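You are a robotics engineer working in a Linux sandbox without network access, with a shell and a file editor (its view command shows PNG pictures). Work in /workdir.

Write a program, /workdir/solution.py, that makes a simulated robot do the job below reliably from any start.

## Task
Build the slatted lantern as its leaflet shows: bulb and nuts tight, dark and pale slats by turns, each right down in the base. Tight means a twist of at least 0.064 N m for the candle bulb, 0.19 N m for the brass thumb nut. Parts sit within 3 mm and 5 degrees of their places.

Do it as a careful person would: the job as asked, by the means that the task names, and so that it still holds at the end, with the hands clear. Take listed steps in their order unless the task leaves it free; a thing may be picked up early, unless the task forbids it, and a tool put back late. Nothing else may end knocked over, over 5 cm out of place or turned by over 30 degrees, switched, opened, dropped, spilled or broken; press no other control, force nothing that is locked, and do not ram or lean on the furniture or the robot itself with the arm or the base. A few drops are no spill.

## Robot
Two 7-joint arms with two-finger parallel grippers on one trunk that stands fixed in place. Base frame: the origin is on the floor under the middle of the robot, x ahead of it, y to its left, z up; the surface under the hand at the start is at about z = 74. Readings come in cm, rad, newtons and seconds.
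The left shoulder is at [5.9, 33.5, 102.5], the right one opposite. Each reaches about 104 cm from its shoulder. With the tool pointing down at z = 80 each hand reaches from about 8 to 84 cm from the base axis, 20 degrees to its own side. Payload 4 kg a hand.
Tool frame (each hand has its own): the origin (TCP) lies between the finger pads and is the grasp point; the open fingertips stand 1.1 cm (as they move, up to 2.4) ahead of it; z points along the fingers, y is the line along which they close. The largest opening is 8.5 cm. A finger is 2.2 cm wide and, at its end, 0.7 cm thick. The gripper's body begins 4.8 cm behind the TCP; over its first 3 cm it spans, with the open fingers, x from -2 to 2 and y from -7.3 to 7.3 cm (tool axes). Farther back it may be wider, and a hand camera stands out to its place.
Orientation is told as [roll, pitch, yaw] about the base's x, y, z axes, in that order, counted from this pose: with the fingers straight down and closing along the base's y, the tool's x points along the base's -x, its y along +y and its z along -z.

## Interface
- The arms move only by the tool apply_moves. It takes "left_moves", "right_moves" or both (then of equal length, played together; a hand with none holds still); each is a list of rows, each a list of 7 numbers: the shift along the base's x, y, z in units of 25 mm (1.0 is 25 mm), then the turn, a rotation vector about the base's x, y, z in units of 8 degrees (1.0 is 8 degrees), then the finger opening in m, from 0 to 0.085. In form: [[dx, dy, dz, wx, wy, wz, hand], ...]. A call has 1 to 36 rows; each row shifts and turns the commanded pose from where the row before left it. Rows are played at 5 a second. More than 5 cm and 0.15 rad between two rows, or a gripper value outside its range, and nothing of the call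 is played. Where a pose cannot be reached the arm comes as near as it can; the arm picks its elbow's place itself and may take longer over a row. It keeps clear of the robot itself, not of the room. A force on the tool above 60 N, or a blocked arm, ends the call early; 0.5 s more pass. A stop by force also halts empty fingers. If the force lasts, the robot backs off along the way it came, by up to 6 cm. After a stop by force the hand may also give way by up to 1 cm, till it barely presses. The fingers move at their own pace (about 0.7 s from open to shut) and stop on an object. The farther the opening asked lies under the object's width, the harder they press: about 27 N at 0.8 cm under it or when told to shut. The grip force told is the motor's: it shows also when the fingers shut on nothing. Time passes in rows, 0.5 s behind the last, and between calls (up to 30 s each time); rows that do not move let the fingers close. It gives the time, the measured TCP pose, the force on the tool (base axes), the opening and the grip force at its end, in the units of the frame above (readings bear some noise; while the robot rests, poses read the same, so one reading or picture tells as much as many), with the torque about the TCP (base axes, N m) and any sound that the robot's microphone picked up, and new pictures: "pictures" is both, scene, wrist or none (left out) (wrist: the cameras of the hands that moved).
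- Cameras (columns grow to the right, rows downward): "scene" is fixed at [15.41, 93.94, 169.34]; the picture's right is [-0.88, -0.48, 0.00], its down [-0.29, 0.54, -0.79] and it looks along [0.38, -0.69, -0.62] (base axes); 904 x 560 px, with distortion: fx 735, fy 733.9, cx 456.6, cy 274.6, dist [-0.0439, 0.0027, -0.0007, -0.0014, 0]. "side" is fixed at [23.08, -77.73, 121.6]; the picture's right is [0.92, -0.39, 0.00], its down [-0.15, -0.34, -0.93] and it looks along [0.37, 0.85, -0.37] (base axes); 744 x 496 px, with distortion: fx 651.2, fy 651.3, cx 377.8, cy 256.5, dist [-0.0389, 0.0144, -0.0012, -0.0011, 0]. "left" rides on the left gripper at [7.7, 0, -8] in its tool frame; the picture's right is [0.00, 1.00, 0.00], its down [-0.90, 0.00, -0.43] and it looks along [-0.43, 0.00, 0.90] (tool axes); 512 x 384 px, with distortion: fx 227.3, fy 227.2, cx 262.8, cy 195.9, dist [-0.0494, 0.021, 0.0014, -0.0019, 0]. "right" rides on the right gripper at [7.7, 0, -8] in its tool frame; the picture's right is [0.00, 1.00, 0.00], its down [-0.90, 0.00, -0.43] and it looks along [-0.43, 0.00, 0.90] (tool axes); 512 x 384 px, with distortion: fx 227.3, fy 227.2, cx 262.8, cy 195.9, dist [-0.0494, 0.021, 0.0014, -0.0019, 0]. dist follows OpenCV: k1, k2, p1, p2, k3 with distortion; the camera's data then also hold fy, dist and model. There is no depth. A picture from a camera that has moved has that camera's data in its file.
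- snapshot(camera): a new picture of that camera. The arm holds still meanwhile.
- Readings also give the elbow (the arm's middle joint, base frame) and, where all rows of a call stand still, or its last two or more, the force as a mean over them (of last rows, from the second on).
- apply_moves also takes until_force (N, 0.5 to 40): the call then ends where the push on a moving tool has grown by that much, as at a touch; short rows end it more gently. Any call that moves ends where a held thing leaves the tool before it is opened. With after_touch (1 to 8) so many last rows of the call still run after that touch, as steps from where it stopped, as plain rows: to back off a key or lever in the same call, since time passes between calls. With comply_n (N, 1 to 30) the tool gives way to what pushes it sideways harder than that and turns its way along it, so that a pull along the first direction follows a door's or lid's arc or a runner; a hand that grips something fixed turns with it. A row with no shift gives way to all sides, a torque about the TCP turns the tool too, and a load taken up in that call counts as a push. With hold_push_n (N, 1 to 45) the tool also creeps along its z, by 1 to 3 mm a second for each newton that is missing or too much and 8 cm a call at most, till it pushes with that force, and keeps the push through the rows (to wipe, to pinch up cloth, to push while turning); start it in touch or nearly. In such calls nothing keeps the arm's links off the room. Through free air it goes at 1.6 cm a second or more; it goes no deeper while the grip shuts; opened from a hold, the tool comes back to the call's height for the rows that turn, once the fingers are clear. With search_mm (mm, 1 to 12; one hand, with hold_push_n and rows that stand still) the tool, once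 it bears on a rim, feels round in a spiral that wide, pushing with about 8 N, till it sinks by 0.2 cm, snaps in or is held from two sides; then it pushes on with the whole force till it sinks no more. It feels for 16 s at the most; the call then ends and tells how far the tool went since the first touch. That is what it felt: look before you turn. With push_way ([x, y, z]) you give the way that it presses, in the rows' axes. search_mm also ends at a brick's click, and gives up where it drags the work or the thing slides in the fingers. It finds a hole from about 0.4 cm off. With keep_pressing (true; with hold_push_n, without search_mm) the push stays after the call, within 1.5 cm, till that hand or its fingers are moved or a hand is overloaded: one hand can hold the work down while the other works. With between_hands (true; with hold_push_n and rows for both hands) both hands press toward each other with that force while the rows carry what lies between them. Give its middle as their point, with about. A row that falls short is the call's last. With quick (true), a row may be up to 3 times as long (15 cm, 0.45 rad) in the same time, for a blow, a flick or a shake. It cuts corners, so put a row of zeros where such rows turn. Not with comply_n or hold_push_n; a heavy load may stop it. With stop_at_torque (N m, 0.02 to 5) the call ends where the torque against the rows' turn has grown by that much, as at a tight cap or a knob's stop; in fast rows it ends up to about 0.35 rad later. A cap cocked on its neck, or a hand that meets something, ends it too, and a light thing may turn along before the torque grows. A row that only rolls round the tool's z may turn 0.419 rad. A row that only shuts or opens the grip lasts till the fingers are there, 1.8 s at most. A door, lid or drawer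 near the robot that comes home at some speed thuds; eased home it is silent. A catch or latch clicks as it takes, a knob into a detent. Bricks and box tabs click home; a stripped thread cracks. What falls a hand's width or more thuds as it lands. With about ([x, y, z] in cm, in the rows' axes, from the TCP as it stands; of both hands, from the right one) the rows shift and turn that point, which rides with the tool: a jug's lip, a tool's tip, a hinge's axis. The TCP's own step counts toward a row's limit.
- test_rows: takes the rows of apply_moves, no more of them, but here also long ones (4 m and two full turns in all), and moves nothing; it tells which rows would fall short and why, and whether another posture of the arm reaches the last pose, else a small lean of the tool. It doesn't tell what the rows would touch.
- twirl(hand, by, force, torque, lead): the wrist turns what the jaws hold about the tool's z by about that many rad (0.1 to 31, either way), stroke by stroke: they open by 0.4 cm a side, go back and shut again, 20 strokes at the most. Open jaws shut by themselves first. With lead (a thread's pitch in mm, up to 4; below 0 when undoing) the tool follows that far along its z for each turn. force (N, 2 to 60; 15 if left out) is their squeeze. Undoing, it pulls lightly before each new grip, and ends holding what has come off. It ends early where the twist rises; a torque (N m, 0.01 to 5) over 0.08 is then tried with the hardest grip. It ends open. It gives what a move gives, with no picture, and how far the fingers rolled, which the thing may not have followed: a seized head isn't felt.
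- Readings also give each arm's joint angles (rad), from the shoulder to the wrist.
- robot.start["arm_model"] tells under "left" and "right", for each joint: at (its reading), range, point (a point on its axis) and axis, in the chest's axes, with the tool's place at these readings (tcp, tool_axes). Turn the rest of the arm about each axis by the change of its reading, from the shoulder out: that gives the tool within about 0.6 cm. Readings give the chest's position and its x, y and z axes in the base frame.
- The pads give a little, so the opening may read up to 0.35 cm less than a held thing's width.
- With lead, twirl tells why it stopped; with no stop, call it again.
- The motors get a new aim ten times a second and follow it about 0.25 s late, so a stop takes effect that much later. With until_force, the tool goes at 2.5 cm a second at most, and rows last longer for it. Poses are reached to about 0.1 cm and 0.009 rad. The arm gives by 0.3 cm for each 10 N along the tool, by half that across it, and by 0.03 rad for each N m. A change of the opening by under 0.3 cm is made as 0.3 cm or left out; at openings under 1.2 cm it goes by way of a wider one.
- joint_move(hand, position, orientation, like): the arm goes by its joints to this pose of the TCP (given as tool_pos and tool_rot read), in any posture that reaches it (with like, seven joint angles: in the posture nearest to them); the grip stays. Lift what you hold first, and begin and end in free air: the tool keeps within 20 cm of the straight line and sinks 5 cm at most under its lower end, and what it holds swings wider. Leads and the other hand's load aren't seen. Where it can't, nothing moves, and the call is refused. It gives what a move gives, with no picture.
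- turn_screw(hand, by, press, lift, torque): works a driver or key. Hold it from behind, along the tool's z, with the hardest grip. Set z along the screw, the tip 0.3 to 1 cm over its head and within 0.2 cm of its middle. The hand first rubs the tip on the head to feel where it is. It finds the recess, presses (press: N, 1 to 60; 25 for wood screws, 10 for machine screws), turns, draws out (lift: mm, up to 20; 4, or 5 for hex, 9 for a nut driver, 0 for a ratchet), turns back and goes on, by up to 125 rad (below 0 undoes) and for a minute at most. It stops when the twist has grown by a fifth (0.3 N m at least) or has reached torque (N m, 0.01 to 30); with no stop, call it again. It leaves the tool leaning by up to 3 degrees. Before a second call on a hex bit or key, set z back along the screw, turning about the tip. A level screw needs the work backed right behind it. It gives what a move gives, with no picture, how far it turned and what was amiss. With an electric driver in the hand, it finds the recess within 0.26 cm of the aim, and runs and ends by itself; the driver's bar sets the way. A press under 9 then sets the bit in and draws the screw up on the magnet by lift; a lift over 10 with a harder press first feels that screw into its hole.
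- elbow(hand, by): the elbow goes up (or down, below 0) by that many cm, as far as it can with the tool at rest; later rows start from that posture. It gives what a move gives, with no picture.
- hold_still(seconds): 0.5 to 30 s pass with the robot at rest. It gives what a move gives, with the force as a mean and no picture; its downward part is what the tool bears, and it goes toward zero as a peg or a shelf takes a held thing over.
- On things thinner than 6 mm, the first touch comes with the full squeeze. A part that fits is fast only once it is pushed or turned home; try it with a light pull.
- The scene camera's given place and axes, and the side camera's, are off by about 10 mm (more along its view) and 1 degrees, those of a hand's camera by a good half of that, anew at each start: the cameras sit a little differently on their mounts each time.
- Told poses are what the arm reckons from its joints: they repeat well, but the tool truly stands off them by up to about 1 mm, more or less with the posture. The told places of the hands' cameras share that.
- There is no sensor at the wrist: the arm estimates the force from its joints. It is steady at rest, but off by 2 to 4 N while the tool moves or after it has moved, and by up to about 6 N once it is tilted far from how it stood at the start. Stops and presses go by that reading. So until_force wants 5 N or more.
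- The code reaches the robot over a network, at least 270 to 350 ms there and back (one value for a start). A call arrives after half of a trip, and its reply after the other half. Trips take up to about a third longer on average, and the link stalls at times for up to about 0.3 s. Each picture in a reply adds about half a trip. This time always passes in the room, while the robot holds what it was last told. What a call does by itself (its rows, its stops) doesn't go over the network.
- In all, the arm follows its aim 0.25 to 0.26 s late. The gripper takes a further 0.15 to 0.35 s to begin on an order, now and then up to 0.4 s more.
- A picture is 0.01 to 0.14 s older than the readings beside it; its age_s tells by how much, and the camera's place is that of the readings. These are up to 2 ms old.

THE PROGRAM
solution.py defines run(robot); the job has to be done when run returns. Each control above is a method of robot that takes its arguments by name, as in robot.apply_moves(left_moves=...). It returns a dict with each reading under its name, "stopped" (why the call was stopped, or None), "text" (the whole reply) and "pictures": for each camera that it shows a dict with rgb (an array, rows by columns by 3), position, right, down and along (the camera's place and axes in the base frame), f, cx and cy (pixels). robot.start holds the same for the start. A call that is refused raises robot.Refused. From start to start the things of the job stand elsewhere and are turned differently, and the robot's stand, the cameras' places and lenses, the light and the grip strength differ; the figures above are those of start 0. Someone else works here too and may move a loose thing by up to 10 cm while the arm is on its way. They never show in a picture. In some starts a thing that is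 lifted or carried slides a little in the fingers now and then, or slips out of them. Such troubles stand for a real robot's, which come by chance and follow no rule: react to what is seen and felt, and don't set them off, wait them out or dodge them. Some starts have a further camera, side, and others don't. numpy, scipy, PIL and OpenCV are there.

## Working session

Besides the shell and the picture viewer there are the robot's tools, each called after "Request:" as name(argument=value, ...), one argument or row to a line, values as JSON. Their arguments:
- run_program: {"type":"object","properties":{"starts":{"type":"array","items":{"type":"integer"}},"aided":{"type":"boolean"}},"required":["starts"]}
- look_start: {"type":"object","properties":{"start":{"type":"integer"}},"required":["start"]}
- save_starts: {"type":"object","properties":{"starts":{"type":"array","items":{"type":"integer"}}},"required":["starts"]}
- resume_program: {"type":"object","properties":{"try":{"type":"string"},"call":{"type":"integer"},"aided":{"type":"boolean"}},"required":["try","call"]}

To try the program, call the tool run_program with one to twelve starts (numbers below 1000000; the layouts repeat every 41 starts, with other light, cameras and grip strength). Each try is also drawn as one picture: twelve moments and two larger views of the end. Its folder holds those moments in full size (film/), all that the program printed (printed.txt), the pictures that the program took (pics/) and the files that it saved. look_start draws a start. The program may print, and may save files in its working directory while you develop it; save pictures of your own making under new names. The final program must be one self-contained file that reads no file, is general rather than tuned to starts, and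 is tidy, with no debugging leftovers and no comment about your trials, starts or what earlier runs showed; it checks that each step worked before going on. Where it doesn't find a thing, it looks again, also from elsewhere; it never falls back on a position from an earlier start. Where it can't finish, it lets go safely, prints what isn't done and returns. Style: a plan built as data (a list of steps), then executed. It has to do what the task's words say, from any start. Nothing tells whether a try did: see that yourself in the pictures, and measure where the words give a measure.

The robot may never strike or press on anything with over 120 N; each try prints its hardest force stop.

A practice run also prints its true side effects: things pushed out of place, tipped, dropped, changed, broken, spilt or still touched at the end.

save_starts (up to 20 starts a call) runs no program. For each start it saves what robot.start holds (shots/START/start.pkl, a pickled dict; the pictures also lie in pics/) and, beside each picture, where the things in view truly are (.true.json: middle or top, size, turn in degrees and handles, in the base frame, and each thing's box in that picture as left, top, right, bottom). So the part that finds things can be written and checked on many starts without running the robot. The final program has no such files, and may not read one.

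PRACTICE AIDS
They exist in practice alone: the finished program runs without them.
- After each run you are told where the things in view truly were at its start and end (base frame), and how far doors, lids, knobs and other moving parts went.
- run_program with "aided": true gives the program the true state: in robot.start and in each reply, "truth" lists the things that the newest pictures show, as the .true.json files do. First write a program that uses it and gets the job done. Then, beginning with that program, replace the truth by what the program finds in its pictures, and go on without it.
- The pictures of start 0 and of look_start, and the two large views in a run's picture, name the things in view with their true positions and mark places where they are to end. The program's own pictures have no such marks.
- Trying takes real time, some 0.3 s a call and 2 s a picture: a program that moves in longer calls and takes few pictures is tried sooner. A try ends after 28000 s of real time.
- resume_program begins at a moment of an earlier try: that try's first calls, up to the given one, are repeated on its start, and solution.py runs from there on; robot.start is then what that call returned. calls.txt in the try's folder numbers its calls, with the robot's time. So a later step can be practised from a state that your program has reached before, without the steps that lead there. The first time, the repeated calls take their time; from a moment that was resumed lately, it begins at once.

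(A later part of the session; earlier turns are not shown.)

```bash
cd /workdir/dev; ls; wc -l src/*.py; cat mk.sh; cat src/b_arm.py
```

```text
ba.py
cache
cam.py
d4_left.npy
d4_right.npy
dbg.py
e1.py
e2.py
e3.py
e4.py
e5.py
e6.py
e7.py
e8.py
e9.py
ed1.py
ed2.py
ed3.py
ed4.py
ed5.py
ed6.py
ends.py
exp_common.py
inject.py
lg
lib0.py
lines.py
mk.sh
mont.py
mv.sh
o1.txt
o2.txt
o3.txt
o4.txt
off.py
r1.pkl
r2.pkl
rs.py
sk.py
sq.py
src
src_016
src_020
src_021
src_021a
src_021b
src_022
src_022pre
src_023
src_028
src_029
src_031
src_pre_wrap
st.py
stub.py
sub.py
t1.py
t10.py
t11.py
t12.py
t13.py
t14.py
t15.py
t16.py
t17.py
t18.py
t19.py
t2.py
t20.py
t21.py
t22.py
t23.py
t24.py
t25.py
t26.py
t27.py
t28.py
t29.py
t3.py
t30.py
t31.py
t32.py
t33.py
t34.py
t35.py
t36.py
t37.py
t4.py
t40.py
t41.py
t42.py
t43.py
t44.py
t45.py
t5.py
t50.py
t51.py
t52.py
t53.py
t54.py
t55.py
t56.py
t57.py
t58.py
t59.py
t6.py
t60.py
t61.py
t62.py
t63.py
t64.py
t65.py
t66.py
t67.py
t68.py
t69.py
t7.py
t70.py
t71.py
t72.py
t73.py
t74.py
t75.py
t76.py
t77.py
t78.py
t8.py
t9.py
top.py
truthbench.py
twist.py
vt.py
wrapl.py
x_a.py
x_b.py
x_col.py
x_data.py
x_flip.py
x_nut.py
x_stop.py
   241 src/a_geom.py
   254 src/b_arm.py
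   190 src/c_kit.py
   376 src/d_plan.py
   299 src/e_view.py
   394 src/f_find.py
   178 src/g_cell.py
   483 src/h_steps.py
    91 src/i_run.py
  2506 total
#!/bin/bash
# mk.sh files... : src + files -> solution.py
cd /workdir/dev; cat src/[a-z]_*.py "$@" > ../solution.py

# ----------------------------------------------------------------------------------------------
# The hand's shape, the arm's reach and its moves
# ----------------------------------------------------------------------------------------------

WIDEST = 8.5
FINGER_SOLIDS = 14                          # so many of the hand's solids lie ahead of its camera
FAR_REACH, NEAR_REACH = 72.6, 27.0          # shoulder to wrist
ROLL_RANGE = (-2.85, 3.3)                   # the last joint; the elbow swings out for the upper end
UNWIND_LEVEL = 108.0                        # above this height an arm may swing about to change its posture
CAMERA_MOUNT = pose((7.7, 0, -8.05), turn(-0.445 * Y) @ turn(math.pi / 2 * Z))


def fingertip(opening):
    """How far the fingertips stand ahead of the TCP."""
    return 1.1 + 0.93 * (math.sqrt(5.715 ** 2 - (opening / 2 - 0.49) ** 2) - 4.3)


@lru_cache(None)
def hand_solids(opening):
    """The hand in its tool frame, as pairs of a solid and the room to keep round it."""
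    tip, half = fingertip(opening), opening / 2
    knuckle = 5.2 + 0.16 * opening, -6.3 - 0.27 * opening
    solids = []
    for s in (-1, 1):
        joint = (0, s * (half + 1.9), tip - 4.5)
        solids += [(box((-1.1, 1.1), (s * half, s * (half + 0.75)), (tip - 3.8, tip)), 0.08),
                   (box((-0.75, 0.75), (s * (half + 0.7), s * (half + 1.3)), (tip - 4.2, tip - 1.6)), 0.15),
                   (box((-1.9, 1.9), (s * (half + 0.1), s * (half + 1.6)), (tip - 5.3, tip - 3.9)), 0.25),
                   (box((-1.4, 1.4), (s * (half + 1.6), s * (half + 2.9)), (tip - 5.6, tip - 3.9)), 0.25),
                   (bar(joint, (0, s * knuckle[0], knuckle[1] - 0.6), 1.4, 0.7), 0.3),
                   (bar((0, s * (half + 0.8), tip - 4.8), (0, s * 1.3, -7.6), 1.9, 0.6), 0.3)]
    solids += [(box((-2, 2), (-4.2, 4.2), (-10, -6.5)), 0.4),
               (box((-2, 2), (-2, 2), (-6.5, -4.8)), 0.3),
               (rod(3.9, -22, -9.7), 0.4),
               (rod(4.7, -35, -22), 0.8),
               (box((-5.8, -2), (-1.7, 1.7), (-11.8, -8)), 0.4),
               (box((3.5, 7.4), (-4.6, 4.6), (-16.3, -13.4)), 0.5),
               (bar((3.6, 0, -12.1), (7.2, 0, -10.2), 0.6, 0.6), 0.5),
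               (bar((7.65, 0, -8.3), (8.75, 0, -10.9), 1.3, 1.4), 0.6)]
    return solids


@lru_cache(None)
def hand_skin(opening):
    """Points on the hand, and the room that each is to keep."""
    skins = [(solid.skin(0.75 if room < 0.2 else 1.0 if room < 0.7 else 1.8), room)
             for solid, room in hand_solids(opening)]
    return np.vstack([s for s, _ in skins]), np.concatenate([np.full(len(s), room) for s, room in skins])


def swing_and_yaw(axes):
    """Splits tool axes into a yaw about the vertical and the level turn that follows it."""
    swing = turn_between(-Z, axes[:, 2])
    return turn_vector(swing), heading(swing.T @ axes @ DOWN)


def line(a, b, step=2.0, turn_step=0.1):
    """Poses on the straight way from a to b, without a."""
    distance, angle = gap_between(a, b)
    count = max(1, math.ceil(max(distance / step, angle / turn_step)))
    vector = turn_vector(b[:3, :3] @ a[:3, :3].T)
    return [pose(a[:3, 3] + t * (b[:3, 3] - a[:3, 3]), turn(t * vector) @ a[:3, :3])
            for t in np.arange(1, count + 1) / count]


class Arm:
    """One arm: what it can reach, what it was last told, and its moves."""

    def __init__(self, robot, side):
        self.robot, self.side = robot, side
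        self.sign = 1 if side == "left" else -1
        model = robot.start["arm_model"][side]
        points = np.array(model["point"]) + robot.start["chest position"]
        tcp = np.array(model["tcp"]) + robot.start["chest position"]
        self.shoulder = points[1]
        self.links = length(points[3] - points[1]), length(points[5] - points[3]), length(tcp - points[5])
        self.read(robot.start)
        self.aim = self.tool.copy()
        self.grip = WIDEST
        self.held = None
        self.lens_error, self.white = np.eye(4), np.full(3, 150.0)
        self.flange = np.eye(3)
        self.flange = self.joint_axes(self.joints).T @ self.mirror(self.tool[:3, :3])

    def read(self, reply):
        def value(name):
            return np.array(reply[f"{self.side}_{name}"], float)
        self.reply = reply
        self.tool = pose(value("tool_pos"), Rotation.from_euler("xyz", value("tool_rot")).as_matrix() @ DOWN)
        self.force, self.torque = value("contact_force"), value("torque")
        self.opening, self.squeeze = float(value("opening")), float(value("finger_force"))
        self.joints, self.elbow = value("joint angles"), value("elbow")

    # Reach

    def mirror(self, axes):
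        flip = np.diag([1.0, self.sign, 1.0])
        return flip @ axes @ flip

    @staticmethod
    def joint_axes(joints):
        axes = np.eye(3)
        for angle, axis in zip(joints, (-Z, Y, Z, Y, Z, Y, Z)):
            axes = axes @ turn(angle * axis)
        return axes

    def wrist(self, tool):
        return tool[:3, 3] - self.links[2] * tool[:3, 2]

    def stretch(self, tool):
        return length(self.wrist(tool) - self.shoulder)

    def elbow_for(self, tool, swivel=0.5):
        """Where the elbow is when it is swung outward from its highest place by the swivel."""
        upper, fore, _ = self.links
        span = min(max(self.stretch(tool), 12.0), upper + fore - 0.01)
        along = unit(self.wrist(tool) - self.shoulder)
        out = unit(np.cross(Z, along))
        foot = (upper ** 2 - fore ** 2 + span ** 2) / (2 * span)
        away = math.cos(swivel) * np.cross(along, out) + math.sin(swivel) * self.sign * out
        return self.shoulder + foot * along + math.sqrt(upper ** 2 - foot ** 2) * away

    def wrist_joints(self, tool):
        """The bend of the wrist and the roll of the last joint in the usual posture."""
        flip = np.array([1.0, self.sign, 1.0])
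        fore = unit(self.wrist(tool) - self.elbow_for(tool)) * flip
        local = (self.mirror(tool[:3, :3]) @ self.flange.T).T @ fore
        roll = math.atan2(local[1], -local[0])
        return math.acos(np.clip(local[2], -1, 1)), (roll - ROLL_RANGE[1]) % (2 * math.pi) + ROLL_RANGE[1] - 2 * math.pi

    def usual_joints(self, tool):
        """All seven joint angles in the usual posture."""
        links = np.diff([self.shoulder, self.elbow_for(tool), self.wrist(tool)], axis=0) * (1, self.sign, 1)
        hinge = unit(np.cross(*links))
        upper, fore = (np.column_stack([np.cross(hinge, link), hinge, link]) for link in unit(links))
        hand = fore.T @ self.mirror(tool[:3, :3]) @ self.flange.T
        shoulder, wrist = Rotation.from_matrix([upper, hand]).as_euler("ZYZ")
        return np.hstack([shoulder * (-1, 1, 1), angle_between(*links), wrist]).tolist()

    def strain(self, tool):
        """0 for an easy pose, rising to 1 at the limit of what the arm can do."""
        stretch = self.stretch(tool)
        bend, roll = self.wrist_joints(tool)
        return max(0.0, (stretch - FAR_REACH) / 4 + 1, (NEAR_REACH - stretch) / 6 + 1, (bend - 1.65) / 0.3,
                   (0.7 - bend) / 0.4, (roll - ROLL_RANGE[1]) / 0.5 + 1, (ROLL_RANGE[0] - roll) / 0.3 + 1)

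    def within_reach(self, tool):
        """The pose, leaned toward the shoulder about its TCP as far as the reach demands."""
        inward = self.shoulder - tool[:3, 3]
        for _ in range(60):
            if self.stretch(tool) <= FAR_REACH and self.wrist_joints(tool)[0] < 1.92:
                break
            tool = turned(tool, DEG * unit(np.cross(-tool[:3, 2], inward)), tool[:3, 3])
        return tool

    def sweep(self, a, b):
        """Poses from a to b that roll the hand the way round that its last joint allows."""
        (swing_a, yaw_a), (swing_b, yaw_b) = swing_and_yaw(a[:3, :3]), swing_and_yaw(b[:3, :3])
        first = self.wrist_joints(a)[1]
        if a is self.tool:
            first = self.joints[6] + wrap(first - self.joints[6])
        least, most = min(first, ROLL_RANGE[0]) - 0.15, max(first, ROLL_RANGE[1]) + 0.15
        for pace, extra in product((1, 0.5, 2), (0, 2 * math.pi, -2 * math.pi)):
            yaw = wrap(yaw_b - yaw_a) + extra
            count = max(1, math.ceil(max(length(b[:3, 3] - a[:3, 3]) / 4,
                                         (abs(yaw) + length(swing_b - swing_a)) / 0.14)))
            path = [self.within_reach(pose(a[:3, 3] + t ** pace * (b[:3, 3] - a[:3, 3]),
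                                           turn(swing_a + t ** pace * (swing_b - swing_a))
                                           @ facing(yaw_a + t * yaw, 0)))
                    for t in np.arange(1, count + 1) / count]
            rolls = [first] + [self.wrist_joints(p)[1] for p in path]
            steady = np.unwrap(rolls)
            if abs(steady[-1] - rolls[-1]) < 1 and least < steady.min() and steady.max() < most:
                return path
        return None

    def forearm(self, tool=None):
        if tool is None:
            return bar(self.wrist(self.tool), self.elbow, 5, 5, "rod")
        return bar(self.wrist(tool), self.elbow_for(tool), 5, 5, "rod")

    def solids(self, tool=None, opening=None):
        """The hand and the forearm, where they stand or at a pose."""
        hand = hand_solids(round(self.opening if opening is None else opening, 1))
        return [solid.at(self.tool if tool is None else tool) for solid, _ in hand] + [self.forearm(tool)]

    def load(self):
        """Where the held part is."""
        return self.tool @ self.held.offset

    def grips_something(self, width):
        return width - 0.3 < self.opening < width + 0.45

    # Moves

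    def rows(self, path, rest=0, quick=False):
        rows, last = [], self.aim
        for goal in path:
            for p in line(last, goal, 4.8, 0.3 if quick else 0.145):
                rows.append([*((p[:3, 3] - last[:3, 3]) / 2.5), *(turn_vector(p[:3, :3] @ last[:3, :3].T) / (8 * DEG))])
                last = p
        return [[float(v) for v in (*row, self.grip / 100)] for row in rows + [[0] * 6] * rest]

    def follow(self, path, rest=0, **options):
        """Plays a path; tells why it ended early, or None."""
        rows = self.rows(path, rest, "quick" in options)
        size = math.ceil(len(rows) / math.ceil(len(rows) / 36))
        for first in range(0, len(rows), size):
            self.read(self.robot.apply_moves(**{f"{self.side}_moves": rows[first:first + size]}, **options))
            if self.reply["stopped"]:
                break
        goal = path[-1] if path else self.aim
        distance, angle = gap_between(self.tool, goal)
        missed = "the arm fell short" if distance > 1.2 or angle > 0.07 else None
        self.aim = self.tool.copy() if self.reply["stopped"] or missed else goal.copy()
        return self.reply["stopped"] or missed

    def go(self, path, exact=True):
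        """Plays a path through free air; unless it is to be exact, the arm may fall short of its end."""
        self.aim = self.tool.copy()
        why = self.follow(path) if path else None
        if why and (exact or self.reply["stopped"]):
            raise Trouble(f"the {self.side} arm stopped: {why}")
        if self.held and not self.grips_something(self.held.width):
            raise Trouble(f"the {self.held.part.kind.name} slipped out of the {self.side} hand")

    def nudge(self, goal, step=2.0, **options):
        """A straight move that gets the measured pose to the goal; the arm's aims lie 1 mm and 0.5 degrees apart."""
        swing = turn_vector(goal[:3, :3] @ self.tool[:3, :3].T)
        axes = turn(swing * (np.abs(swing) > 0.33 * DEG)) @ self.aim[:3, :3]
        position = self.aim[:3, 3] + np.round(goal[:3, 3] - self.tool[:3, 3], 1)
        return self.follow(line(self.aim, pose(position, axes), step), **options)

    def unwind(self):
        """Takes an arm whose shoulder or wrist is folded over backward into the usual posture, high over the table.

        A wrist can only be turned over while it is nearly straight."""
        joints, wrist = self.joints, self.wrist(self.tool)
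        folded_wrist = joints[5] < 0 or abs(joints[4] - self.usual_joints(self.tool)[4]) > 2.3
        if folded_wrist or joints[1] < 0 and abs(joints[0]) > math.pi / 2:
            straightening = unit(np.cross(self.tool[:3, 2], wrist - self.elbow)) * max(abs(joints[5]) - 0.3, 0)
            tool = turned(self.tool, folded_wrist * straightening, wrist)
            tool = self.within_reach(shifted(tool, rise_needed(tool, UNWIND_LEVEL, self.held) * Z))
            self.go(line(self.tool, tool), exact=False)
            self.read(self.robot.joint_move(hand=self.side, position=self.reply[f"{self.side}_tool_pos"],
                                            orientation=self.reply[f"{self.side}_tool_rot"],
                                            like=self.usual_joints(self.tool)))
            self.aim = self.tool.copy()

        self.grip = min(max(opening, 0.0), WIDEST)
        self.follow([], rest=1)
```

```bash
cd /workdir/dev; cat src/g_cell.py
```

```text
# ----------------------------------------------------------------------------------------------
# The robot at its bench: getting about with two arms, and looking
# ----------------------------------------------------------------------------------------------

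# The left hand's outlooks over the table: position, yaw, and lean ahead and outward in degrees.
OUTLOOKS = [((56, 44, 109), 0, (0, -20)), ((66, 30, 107), 75, (15, -12)), ((63, 38, 108), 150, (20, 0)),
            ((63, 15, 108), 180, (25, 0)), ((66, 6, 107), 100, (20, -25)), ((60, 2, 108), 30, (12, -10)),
            ((56, 24, 109), -25, (-8, 0))]
OUTLOOK_SHIFTS = [(0, 0, 0), (-5, 4, -1), (-3, -5, 1)]
VIEW_SLACK = (0.12, 0.12, 0.12, 0.004, 0.004, 0.004)
BASE_SLACK = (0.5, 0.5, 0.03, 0.002, 0.002, 0.02)
SEATED_SLACK = (0.08, 0.08, 0.03, 0.002, 0.002, 0.008)
RESTING_SLACK = (0.15, 0.15, 0.03, 0.01, 0.01, 0.01)
HELD_SLACK = (0.1, 0.1, 0.12, 0.02, 0.05, 0.02)
SLIDES, SWINGS = grid(1.2, 0, 1.5, 0.1), grid(0, 20 * DEG, 0, 2.5 * DEG)


class Cell:
    """Both arms, and what they know about the bench."""

    def __init__(self, robot):
        self.robot, self.bench, self.surveys = robot, None, 0
        self.arms = Arm(robot, "left"), Arm(robot, "right")
        self.dim_spots = []                     # where a close look did not show a part

    def other(self, arm):
        return self.arms[arm is self.arms[0]]

    def carrier(self):
        return next((arm for arm in self.arms if arm.held), None)

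    # Getting about

    def way(self, arm, goal):
        return route(arm, goal, self.bench, self.other(arm))

    def move(self, arm, goal):
        path = self.way(arm, goal)
        if path is None:
            raise Trouble(f"there is no free way for the {arm.side} hand")
        arm.go(path)

    def park(self, arm):
        goal = pose((45, arm.sign * 44, 103), facing(arm.sign * 30 * DEG, 0))
        if length(goal[:3, 3] - arm.tool[:3, 3]) > 1:
            self.move(arm, goal)

    def travel(self, arm, poses):
        """Takes a hand to the last of some poses; the other arm makes way for all of them."""
        other = self.other(arm)
        apart = (arm.sign * (poses[-1] - other.tool)[1, 3] > -8
                 and room_between(arm, poses[::3] + poses[-1:], other, other.tool) > 2)
        path = apart and self.way(arm, poses[-1])
        if path:
            arm.go(path)
        else:
            self.park(other)
            self.move(arm, poses[-1])

    def watch(self, worker, tools, held):
        """Sends the idle hand's camera to where it sees the work."""
        arm = self.other(worker)
        arm.grip = WIDEST
        lookout = best_lookout(arm, self.bench, worker, tools, held)
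        if lookout is not None and lookout is not arm.tool:
            arm.go(self.way(arm, lookout), exact=False)

    def lift(self, arm, straight=2.0):
        """Raises a hand, with what it holds, to where the way is free."""
        arm.go(column(arm, arm.tool, straight, rise_needed(arm.tool, self.bench.ceiling(), arm.held))[1:], exact=False)

    def move_both(self, paths):
        rows = [arm.rows(path) for arm, path in zip(self.arms, paths)]
        count = max(map(len, rows))
        rows = [own + arm.rows([], count - len(own)) for arm, own in zip(self.arms, rows)]
        for first in range(0, count, 36):
            reply = self.robot.apply_moves(left_moves=rows[0][first:first + 36], right_moves=rows[1][first:first + 36])
            for arm in self.arms:
                arm.read(reply)
                arm.aim = arm.tool.copy()
            if reply["stopped"]:
                raise Trouble(f"the arms stopped: {reply['stopped']}")

    # Looking

    def look(self, arm):
        picture = self.robot.snapshot(camera=arm.side)["pictures"][arm.side]
        view = View(picture, arm.lens_error, arm.solids()[:FINGER_SOLIDS] + self.other(arm).solids())
        view.white = arm.white
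        return view

    def survey(self, hints=()):
        """Sweeps both empty hands over the table and finds the loose parts; hints are parts that may be there."""
        shift, rigs = OUTLOOK_SHIFTS[self.surveys % len(OUTLOOK_SHIFTS)], ([], [])
        self.surveys += 1
        for arm in self.arms:
            arm.unwind()
        for outlooks in zip(OUTLOOKS, OUTLOOKS[::-1]):
            goals = []
            for arm, (position, yaw, (ahead, outward)) in zip(self.arms, outlooks):
                axes = turn(DEG * np.cross((ahead, arm.sign * outward, 0), Z)) @ facing(arm.sign * yaw * DEG, 0)
                goals.append(arm.within_reach(pose(np.multiply(position, (1, arm.sign, 1)) + shift, axes)))
                arm.grip = WIDEST
            if self.bench and not rigs[0]:
                for arm, goal in zip(self.arms, goals):
                    self.travel(arm, [goal])
            else:
                self.move_both([arm.sweep(arm.tool, goal) or [] for arm, goal in zip(self.arms, goals)])
            for arm, rig in zip(self.arms, rigs):
                rig.append(self.look(arm))
        if self.bench is None:
            self.learn_cameras(rigs)
        else:
            self.follow_base(rigs[0] + rigs[1])
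        take_stock(self.bench, rigs[0] + rigs[1], hints)

    def learn_cameras(self, rigs):
        for arm, rig in zip(self.arms, rigs):
            error = calibrate(rig)
            for view in rig:
                view.place = view.told @ error
            arm.white = mat_colour(rig, Bench.floor)
            for view in rig:
                view.white = arm.white
        self.bench = map_bench(rigs)
        for arm, rig in zip(self.arms, rigs):
            arm.lens_error = inverse(rig[0].told) @ rig[0].place

    def follow_base(self, views):
        """Keeps track of the base, which has play between its cleats and may get pushed along with the mat."""
        bench = self.bench
        body = refit(Body(BASE, bench.lantern, views, bench.things(*bench.all(BASE)), BASE_SLACK), grid(1, 1, 0, 0.1))
        if body.agreement > 0.55:
            shift = (body.place - bench.lantern)[:3, 3] * (1, 1, 0)
            trust = min(body.seen * (0.4 + length(shift)), 1)       # a small shift may be noise: go part of the way
            bench.shift_mat(trust * shift, trust * wrap(heading(body.place) - heading(bench.lantern)))

    def sight(self, part, arms, slack, pivot, shifts, swings=((0, 0, 0),)):
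        """Measures where a part is against the things that stand firm, and tells how well it was seen."""
        bench, views = self.bench, [self.look(arm) for arm in arms]
        body = refit(Body(part.kind, part.place, views, bench.things(part), slack, pivot), shifts, swings)
        part.place = body.place
        if len(views) > 1:
            self.follow_base(views)
        marks = [mark for mark in bench.fixtures + bench.fitted(COLLAR, SLEEVE, FRAME)
                 if mark is not part and len(views) > 1
                 and (mark.kind is not RACK or length(mark.middle() - part.middle()) < 20)]
        bodies = [Body(mark.kind, mark.seat, views, bench.things(mark), FIXED if mark.kind is BASE else SEATED_SLACK)
                  for mark in marks]
        if bodies:
            fit([body, *bodies], [([view], VIEW_SLACK) for view in views])
        for thing, fitted in zip([part, *marks], [body, *bodies]):
            thing.place = fitted.place
        return body

    def sight_resting(self, arm, part):
        """Measures where a loose part lies. One that does not show has gone, unless a survey finds it there again."""
        thought, spot = part.place, part.middle()
        body = self.sight(part, [arm], RESTING_SLACK, None, grid(1.5, 1.5, 0, 0.15),
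                          grid(0, 0, 18 * DEG * (tilt(thought) > 0.5), 6 * DEG))
        if body.seen > 0.3 and not body.is_there():
            part.place = thought
            if all(length(spot - other) > 0.6 for other in self.dim_spots):
                self.dim_spots.append(spot)
                raise Trouble(f"the {part.kind.name} is not where it was")

    def sight_held(self, arm, both=True):
        """Measures how a part sits in the hand, and tells how far its foot was from where it was thought."""
        part = arm.held.part
        thought = part.place = arm.load()
        swings = SWINGS * (2.5 if arm.held.interim and not both else 1)
        self.sight(part, self.arms if both else [arm], HELD_SLACK, arm.tool, SLIDES, swings)
        if part.kind in SLATS:                  # the pads keep a slat from spinning
            part.place = pose(part.place[:3, 3], turn_between(thought[:3, 2], part.place[:3, 2]) @ thought[:3, :3])
        arm.held.offset = inverse(arm.tool) @ part.place
        return length(part.place[:3, 3] - thought[:3, 3])
```

```bash
cd /workdir/dev; cat src/i_run.py; cat dbg.py
```

```text
# ----------------------------------------------------------------------------------------------
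# The plan, in the leaflet's order, and its execution
# ----------------------------------------------------------------------------------------------

ATTEMPTS = 8


@dataclass
class Step:
    title: str
    action: callable
    seat: Seat = None


def find_parts(cell, _):
    if cell.bench is None:
        cell.survey()
    missing = [kind.name for kind, count in KIT.items() if len(cell.bench.all(kind)) < count]
    if missing and cell.surveys < 2:
        raise Trouble(f"not found: {', '.join(missing)}")


def clear_hands(cell, _):
    for arm in cell.arms:
        cell.park(arm)


def make_plan():
    corners = {"far left": (1, 1), "far right": (1, -1), "near left": (-1, 1), "near right": (-1, -1)}
    sides = {"far": QUARTERS[0], "left": QUARTERS[1], "right": QUARTERS[3], "near": QUARTERS[2]}
    collar = Seat(COLLAR, pose(), gate=4.0, home=0.35, search=4, lean=25 * DEG)
    bulb = Seat(BULB, pose(2.0 * Z), gate=1.6, home=0.35, search=4)
    shade = Seat(SHADE, pose(0.25 * Z), gate=10.2, home=0.35, search=4, guide=COLLAR)
    frame = Seat(FRAME, pose(FRAME_FOOT * Z), gate=2.4, home=0.35, search=4)
    sleeves = {name: Seat(SLEEVE, pose((*PITCH * np.array(way), 0)), gate=ROD_TIP + 0.5, home=0.7, search=4)
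               for name, way in corners.items()}
    nuts = {name: Seat(NUT, pose((*PITCH * np.array(way), FRAME_TOP + NUT_TRAVEL)), gate=0.85, home=0.18, search=3)
            for name, way in corners.items()}
    plan = [Step("find the parts", find_parts),
            Step("collar over the socket", mount, collar),
            Step("bulb into the socket", mount, bulb),
            Step("screw the bulb tight", screw_bulb, bulb),
            Step("shade into the collar", mount, shade)]
    plan += [Step(f"sleeve onto the {name} rod", mount, seat) for name, seat in sleeves.items()]
    plan += [Step("frame onto the rods", mount, frame)]
    for name, seat in nuts.items():
        plan += [Step(f"nut onto the {name} rod", mount, seat), Step(f"screw the {name} nut tight", screw_nut, seat)]
    plan += [Step(f"{kind.name} into the {name} side", mount,
                  Seat(kind, pose(axes=axes) @ pose((PITCH, y, -1.5), QUARTERS[1]), gate=16.1, guide=FRAME))
             for kind, y in ((DARK_SLAT, -1.9), (PALE_SLAT, 1.9)) for name, axes in sides.items()]
    return plan + [Step("hands clear", clear_hands)]


def recover(cell, seat):
    """Gets the hands into free air after a step went wrong, and takes stock anew."""
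    for arm in cell.arms if cell.bench else ():
        if arm.held and arm.grips_something(arm.held.width):
            cell.lift(arm)
        else:
            withdraw(cell, arm)
    if cell.carrier():
        cell.park(cell.other(cell.carrier()))
    else:
        cell.survey([Part(seat.kind, seat.goal(cell.bench))] if seat else ())


def carry_out(cell, step):
    """Tries a step a few times; tells whether it worked."""
    for attempt in range(ATTEMPTS):
        try:
            if attempt:
                recover(cell, step.seat)
            step.action(cell, step.seat)
            return True
        except Exception as trouble:        # whatever it was, the hands get clear and the step starts anew
            print(f"{step.title}: {trouble}")
    return False


def run(robot):
    cell, plan = Cell(robot), make_plan()
    for number, step in enumerate(plan):
        if not carry_out(cell, step):
            if cell.bench:
                carry_out(cell, Step("let go", put_away))
                carry_out(cell, plan[-1])
            print("Not done:", "; ".join(left.title for left in plan[number:]))
            return
    print("The lantern is built.")


# ---- development harness ----
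import sys, time, pickle, traceback, io
np.set_printoptions(precision=2, suppress=True, linewidth=220)
RESUME = globals().get('RESUME')          # (folder, step number)
STOP_AT = globals().get('STOP_AT', 99)
def desc(T):
    s, y = swing_and_yaw(T[:3, :3]); return f'{T[:3,3].round(2)} yaw {y/DEG:.0f} lean {length(s)/DEG:.0f}'
def pdesc(T):
    return f'{T[:3,3].round(2)} ax {(np.arcsin(np.clip(T[:2,2],-1,1))/DEG).round(1)} tilt {tilt(T)/DEG:.1f} hd {heading(T)/DEG:.1f}'
def extra(rep):
    return ' | '.join(l for l in rep['text'].split('\n') if l and not l.startswith(('left_', 'right_', 'time', 'chest', 'left joints', 'right joints', 'picture')))
class Proxy:
    def __init__(s, robot, n=0):
        s.r = robot; s.n = n; s.start = robot.start; s.Refused = robot.Refused; s.t = robot.start.get('time', 0); s.f = open('moves.txt', 'w', buffering=1); s.pics = 0; s.truth = None; s.truths = []
    def __getattr__(s, name):
        fn = getattr(s.r, name)
        def call(**kw):
            s.n += 1; rep = fn(**kw); s.t = rep.get('time', s.t)
            if rep.get('truth'): s.truth = rep['truth']
            if name == 'snapshot': s.truths = (s.truths + [rep.get('truth')])[-14:]
            if name == 'snapshot':
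                s.pics += 1; print(s.n, 'snap', kw['camera'], s.pics, file=s.f); return rep
            sides = [x for x in ('left', 'right') if kw.get(x + '_moves') or kw.get('hand') == x] or ['left', 'right']
            for x in sides:
                T = pose(rep[x + '_tool_pos'], Rotation.from_euler('xyz', rep[x + '_tool_rot']).as_matrix() @ DOWN)
                print(s.n, f't={s.t}', name, x[0], len(kw.get(x + '_moves') or ()), {k: v for k, v in kw.items() if 'moves' not in k} or '', desc(T), 'f', rep[x + '_contact_force'], 'tq', rep[x + '_torque'],
                      'op', rep[x + '_opening'], 'sq', rep[x + '_finger_force'], 'q', np.array(rep[x + '_joint angles']), extra(rep)[:260], file=s.f)
            if name == 'twirl': print('    twirl', s.n, extra(rep), [k for k in rep if not k.startswith(('left', 'right'))])
            if 'sound' in rep['text'] or 'thud' in rep['text'] or 'crack' in rep['text']: print('    SOUND', s.n, extra(rep)[:200])
            return rep
        return call
KINDS_ = {k.name: k for k in [*KIT, BASE, RACK, HOLDER, FINGERS]}
class Pk(pickle.Pickler):
    def persistent_id(s, o):
        return ('kind', o.name) if isinstance(o, Kind) else ('robot', 0) if isinstance(o, Proxy) else None
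    def reducer_override(s, o):
        if type(o) in (Cell, Arm, Bench, Part, Hold, Solid):
            return dict, ([('__cls', type(o).__name__)],), None, None, iter([(k, v) for k, v in o.__dict__.items() if k != 'reply'])
        return NotImplemented
def load_cell(f, robot):
    class U(pickle.Unpickler):
        def persistent_load(s, p): return KINDS_[p[1]] if p[0] == 'kind' else robot
    seen = {}
    def mk(o):
        if isinstance(o, dict) and '__cls' in o:
            if id(o) not in seen:
                c = globals()[o['__cls']]; x = seen[id(o)] = c.__new__(c)
                x.__dict__.update({k: mk(v) for k, v in o.items() if k != '__cls'})
            return seen[id(o)]
        return type(o)(mk(v) for v in o) if type(o) in (list, tuple) else o
    raw = U(open(f, 'rb')).load()
    out = mk(raw) if '__cls' in raw else {k: mk(v) for k, v in raw.items()}; b = (out['cell'] if isinstance(out, dict) else out).bench
    if b is not None and 'stands' not in b.__dict__: b.stands, b.surroundings = b.surroundings[2:], b.surroundings[:2]
    return out
def wrapf(name, post=None, pre=None, owner=None):
    old = getattr(owner, name) if owner else globals()[name]
    def new(*a, **k):
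        st = pre(*a, **k) if pre else None
        t0 = time.process_time(); r = old(*a, **k)
        if post: post(r, st, time.process_time() - t0, *a, **k)
        return r
    setattr(owner, name, new) if owner else globals().__setitem__(name, new)
SIGHTS = [0]
def pre_sight(cell, part, arms, *a, **k):
    SIGHTS[0] += 1
    Pk(open(f'sight_{cell.robot.n:03d}.pkl', 'wb')).dump(dict(cell=cell, part=part, arms=[x.side for x in arms], args=a, kw=k, pic=cell.robot.pics))
    return part.place.copy()
def post_sight(body, was, dt, cell, part, arms, *a, **k):
    d = part.place[:3, 3] - was[:3, 3]
    print(f'    sight {cell.robot.n} {"".join(x.side[0] for x in arms)} {part.kind.name}: {pdesc(part.place)} moved {d} {gap_between(was, part.place)[1]/DEG:.1f}deg merit {body.merit():.2f} agr {body.agreement:.2f} seen {body.seen:.2f} cpu {dt:.1f}',
          *[f'| {g.kind.name} off {(g.place[:3,3]-g.seat[:3,3])} {wrap(heading(g.place)-heading(g.seat))/DEG:.1f}' for g in cell.bench.fitted(FRAME, COLLAR) if g is not part and len(arms) > 1 and (g.kind is FRAME) == (part.kind in (NUT, *SLATS))])
wrapf('sight', post_sight, pre_sight, Cell)
def post_survey(r, st, dt, cell, *a):
    print(f'    survey cpu {dt:.0f} lantern {pdesc(cell.bench.lantern)}')
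    for p in cell.bench.parts + cell.bench.fixtures[1:]:
        if (p.seat is None or p.kind is HOLDER) and (p.kind not in (SLEEVE, *SLATS) or cell.surveys > 1): print(f'      {p.kind.name} {pdesc(p.place)} {p.merit:.2f}')
def pre_stock(bench, views, hints=()):
    P = CELL[0].robot; Pk(open(f'stock_{P.n:04d}.pkl', 'wb')).dump(dict(cell=CELL[0], hints=list(hints), pic=P.pics, places=[v.place for v in views], screens=[v.screens for v in views], truths=P.truths, dropped=DROPPED[:]))
CELL = [None]; DROPPED = []
wrapf('survey', post_survey, lambda cell, *a: CELL.__setitem__(0, cell), Cell)
wrapf('take_stock', None, pre_stock)
wrapf('pick', None, lambda cell, tr: print('    pick', cell.robot.n, tr.arm.side, desc(tr.pick), 'held', desc(inverse(tr.held.offset)), 'open', tr.opening, 'cost %.2f' % tr.cost))
wrapf('lower', lambda r, st, dt, arm, goal, force: print(f'    lower {arm.robot.n} short {arm.load()[2,3]-goal[2,3]:.2f} miss {(arm.load()[:2,3]-goal[:2,3])} f {arm.force} op {arm.opening} {"TOUCH" if arm.reply["stopped"] else ""}'))
wrapf('steer', lambda r, n, dt, arm, goal: print(f'    steer {arm.robot.n} x{arm.robot.n-n} miss {arm.load()[:3,3]-goal[:3,3]} ax {(arm.load()[:2,2]-goal[:2,2])/DEG} tool {desc(arm.tool)}'), lambda arm, goal: arm.robot.n)
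wrapf('twist_borne', lambda r, n, dt, arm, *a: print(f'    is_tight {n}-{arm.robot.n} ->', r > NUT_TWIST, round(r, 2)), lambda arm, *a: arm.robot.n)
wrapf('best_handover', lambda r, st, dt, g, t, b, c: print('    meet', g.robot.n, g.side, len(c), r and f'{desc(r[0])} | take {desc(r[1])} | grip {desc(inverse(r[2].offset))} {r[2].width}', f'cpu {dt:.1f}'))
wrapf('best_shove', lambda r, st, dt, *a: print('    shove', r and (r[0].side, r[1], desc(r[2][0]), (r[2][-1] - r[2][0])[:3, 3]), f'cpu {dt:.1f}'))
wrapf('best_stroke', lambda r, st, dt, *a: print('    stroke', r[0] and r[0].side, len(r[1]) - 1, r[1] and desc(r[1][0]), f'cpu {dt:.1f}'))
wrapf('watch', lambda r, st, dt, cell, worker, *a: print('    watch', cell.robot.n, desc(cell.other(worker).tool), f'cpu {dt:.1f}'), None, Cell)
wrapf('recover', None, lambda cell, seat: print('  RECOVER', cell.robot.n))
_carry_out = carry_out
def carry_out(cell, step):
    n = cell.number = getattr(cell, 'number', -1) + 1
    if n >= STOP_AT: raise SystemExit
    Pk(open(f'state_{n:02d}.pkl', 'wb')).dump(cell)
    print(f'STEP {n} call {cell.robot.n} t={cell.robot.t} real {time.time()-T0:.0f}: {step.title}')
    return _carry_out(cell, replace(step, action=traced(step.action)))
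def traced(fn):
    def call(*a):
        try: return fn(*a)
        except Trouble: raise
        except Exception: traceback.print_exc(file=sys.stdout); raise
    return call
recover = traced(recover)
_run, _Cell, _make_plan = run, Cell, make_plan
def run(robot):
    global T0, Cell, make_plan
    T0 = time.time(); out = sys.stdout; sys.stdout = open('log.txt', 'w', buffering=1); p = Proxy(robot)
    if RESUME:
        cell = load_cell(f'/workdir/runs/{RESUME[0]}/state_{RESUME[1]:02d}.pkl', p); cell.number = RESUME[1] - 1; p.n = RESUME[2]
        for a in cell.arms: a.reply = robot.start
        cell.__dict__.setdefault('dim_spots', [])
        Cell = lambda r: cell; make_plan = lambda: _make_plan()[RESUME[1]:]
    try: _run(p)
    except SystemExit: print('stopped early')
    except Exception: traceback.print_exc(file=sys.stdout)
    print(f'END call {p.n} t={p.t} real {time.time()-T0:.0f} pics {p.pics}')
    sys.stdout.close(); sys.stdout = out
    L = open('log.txt').read().split('\n')
    print('\n'.join(l[:160] for l in L if l and not l.startswith((' ', 'STEP')))[-1200:])
```

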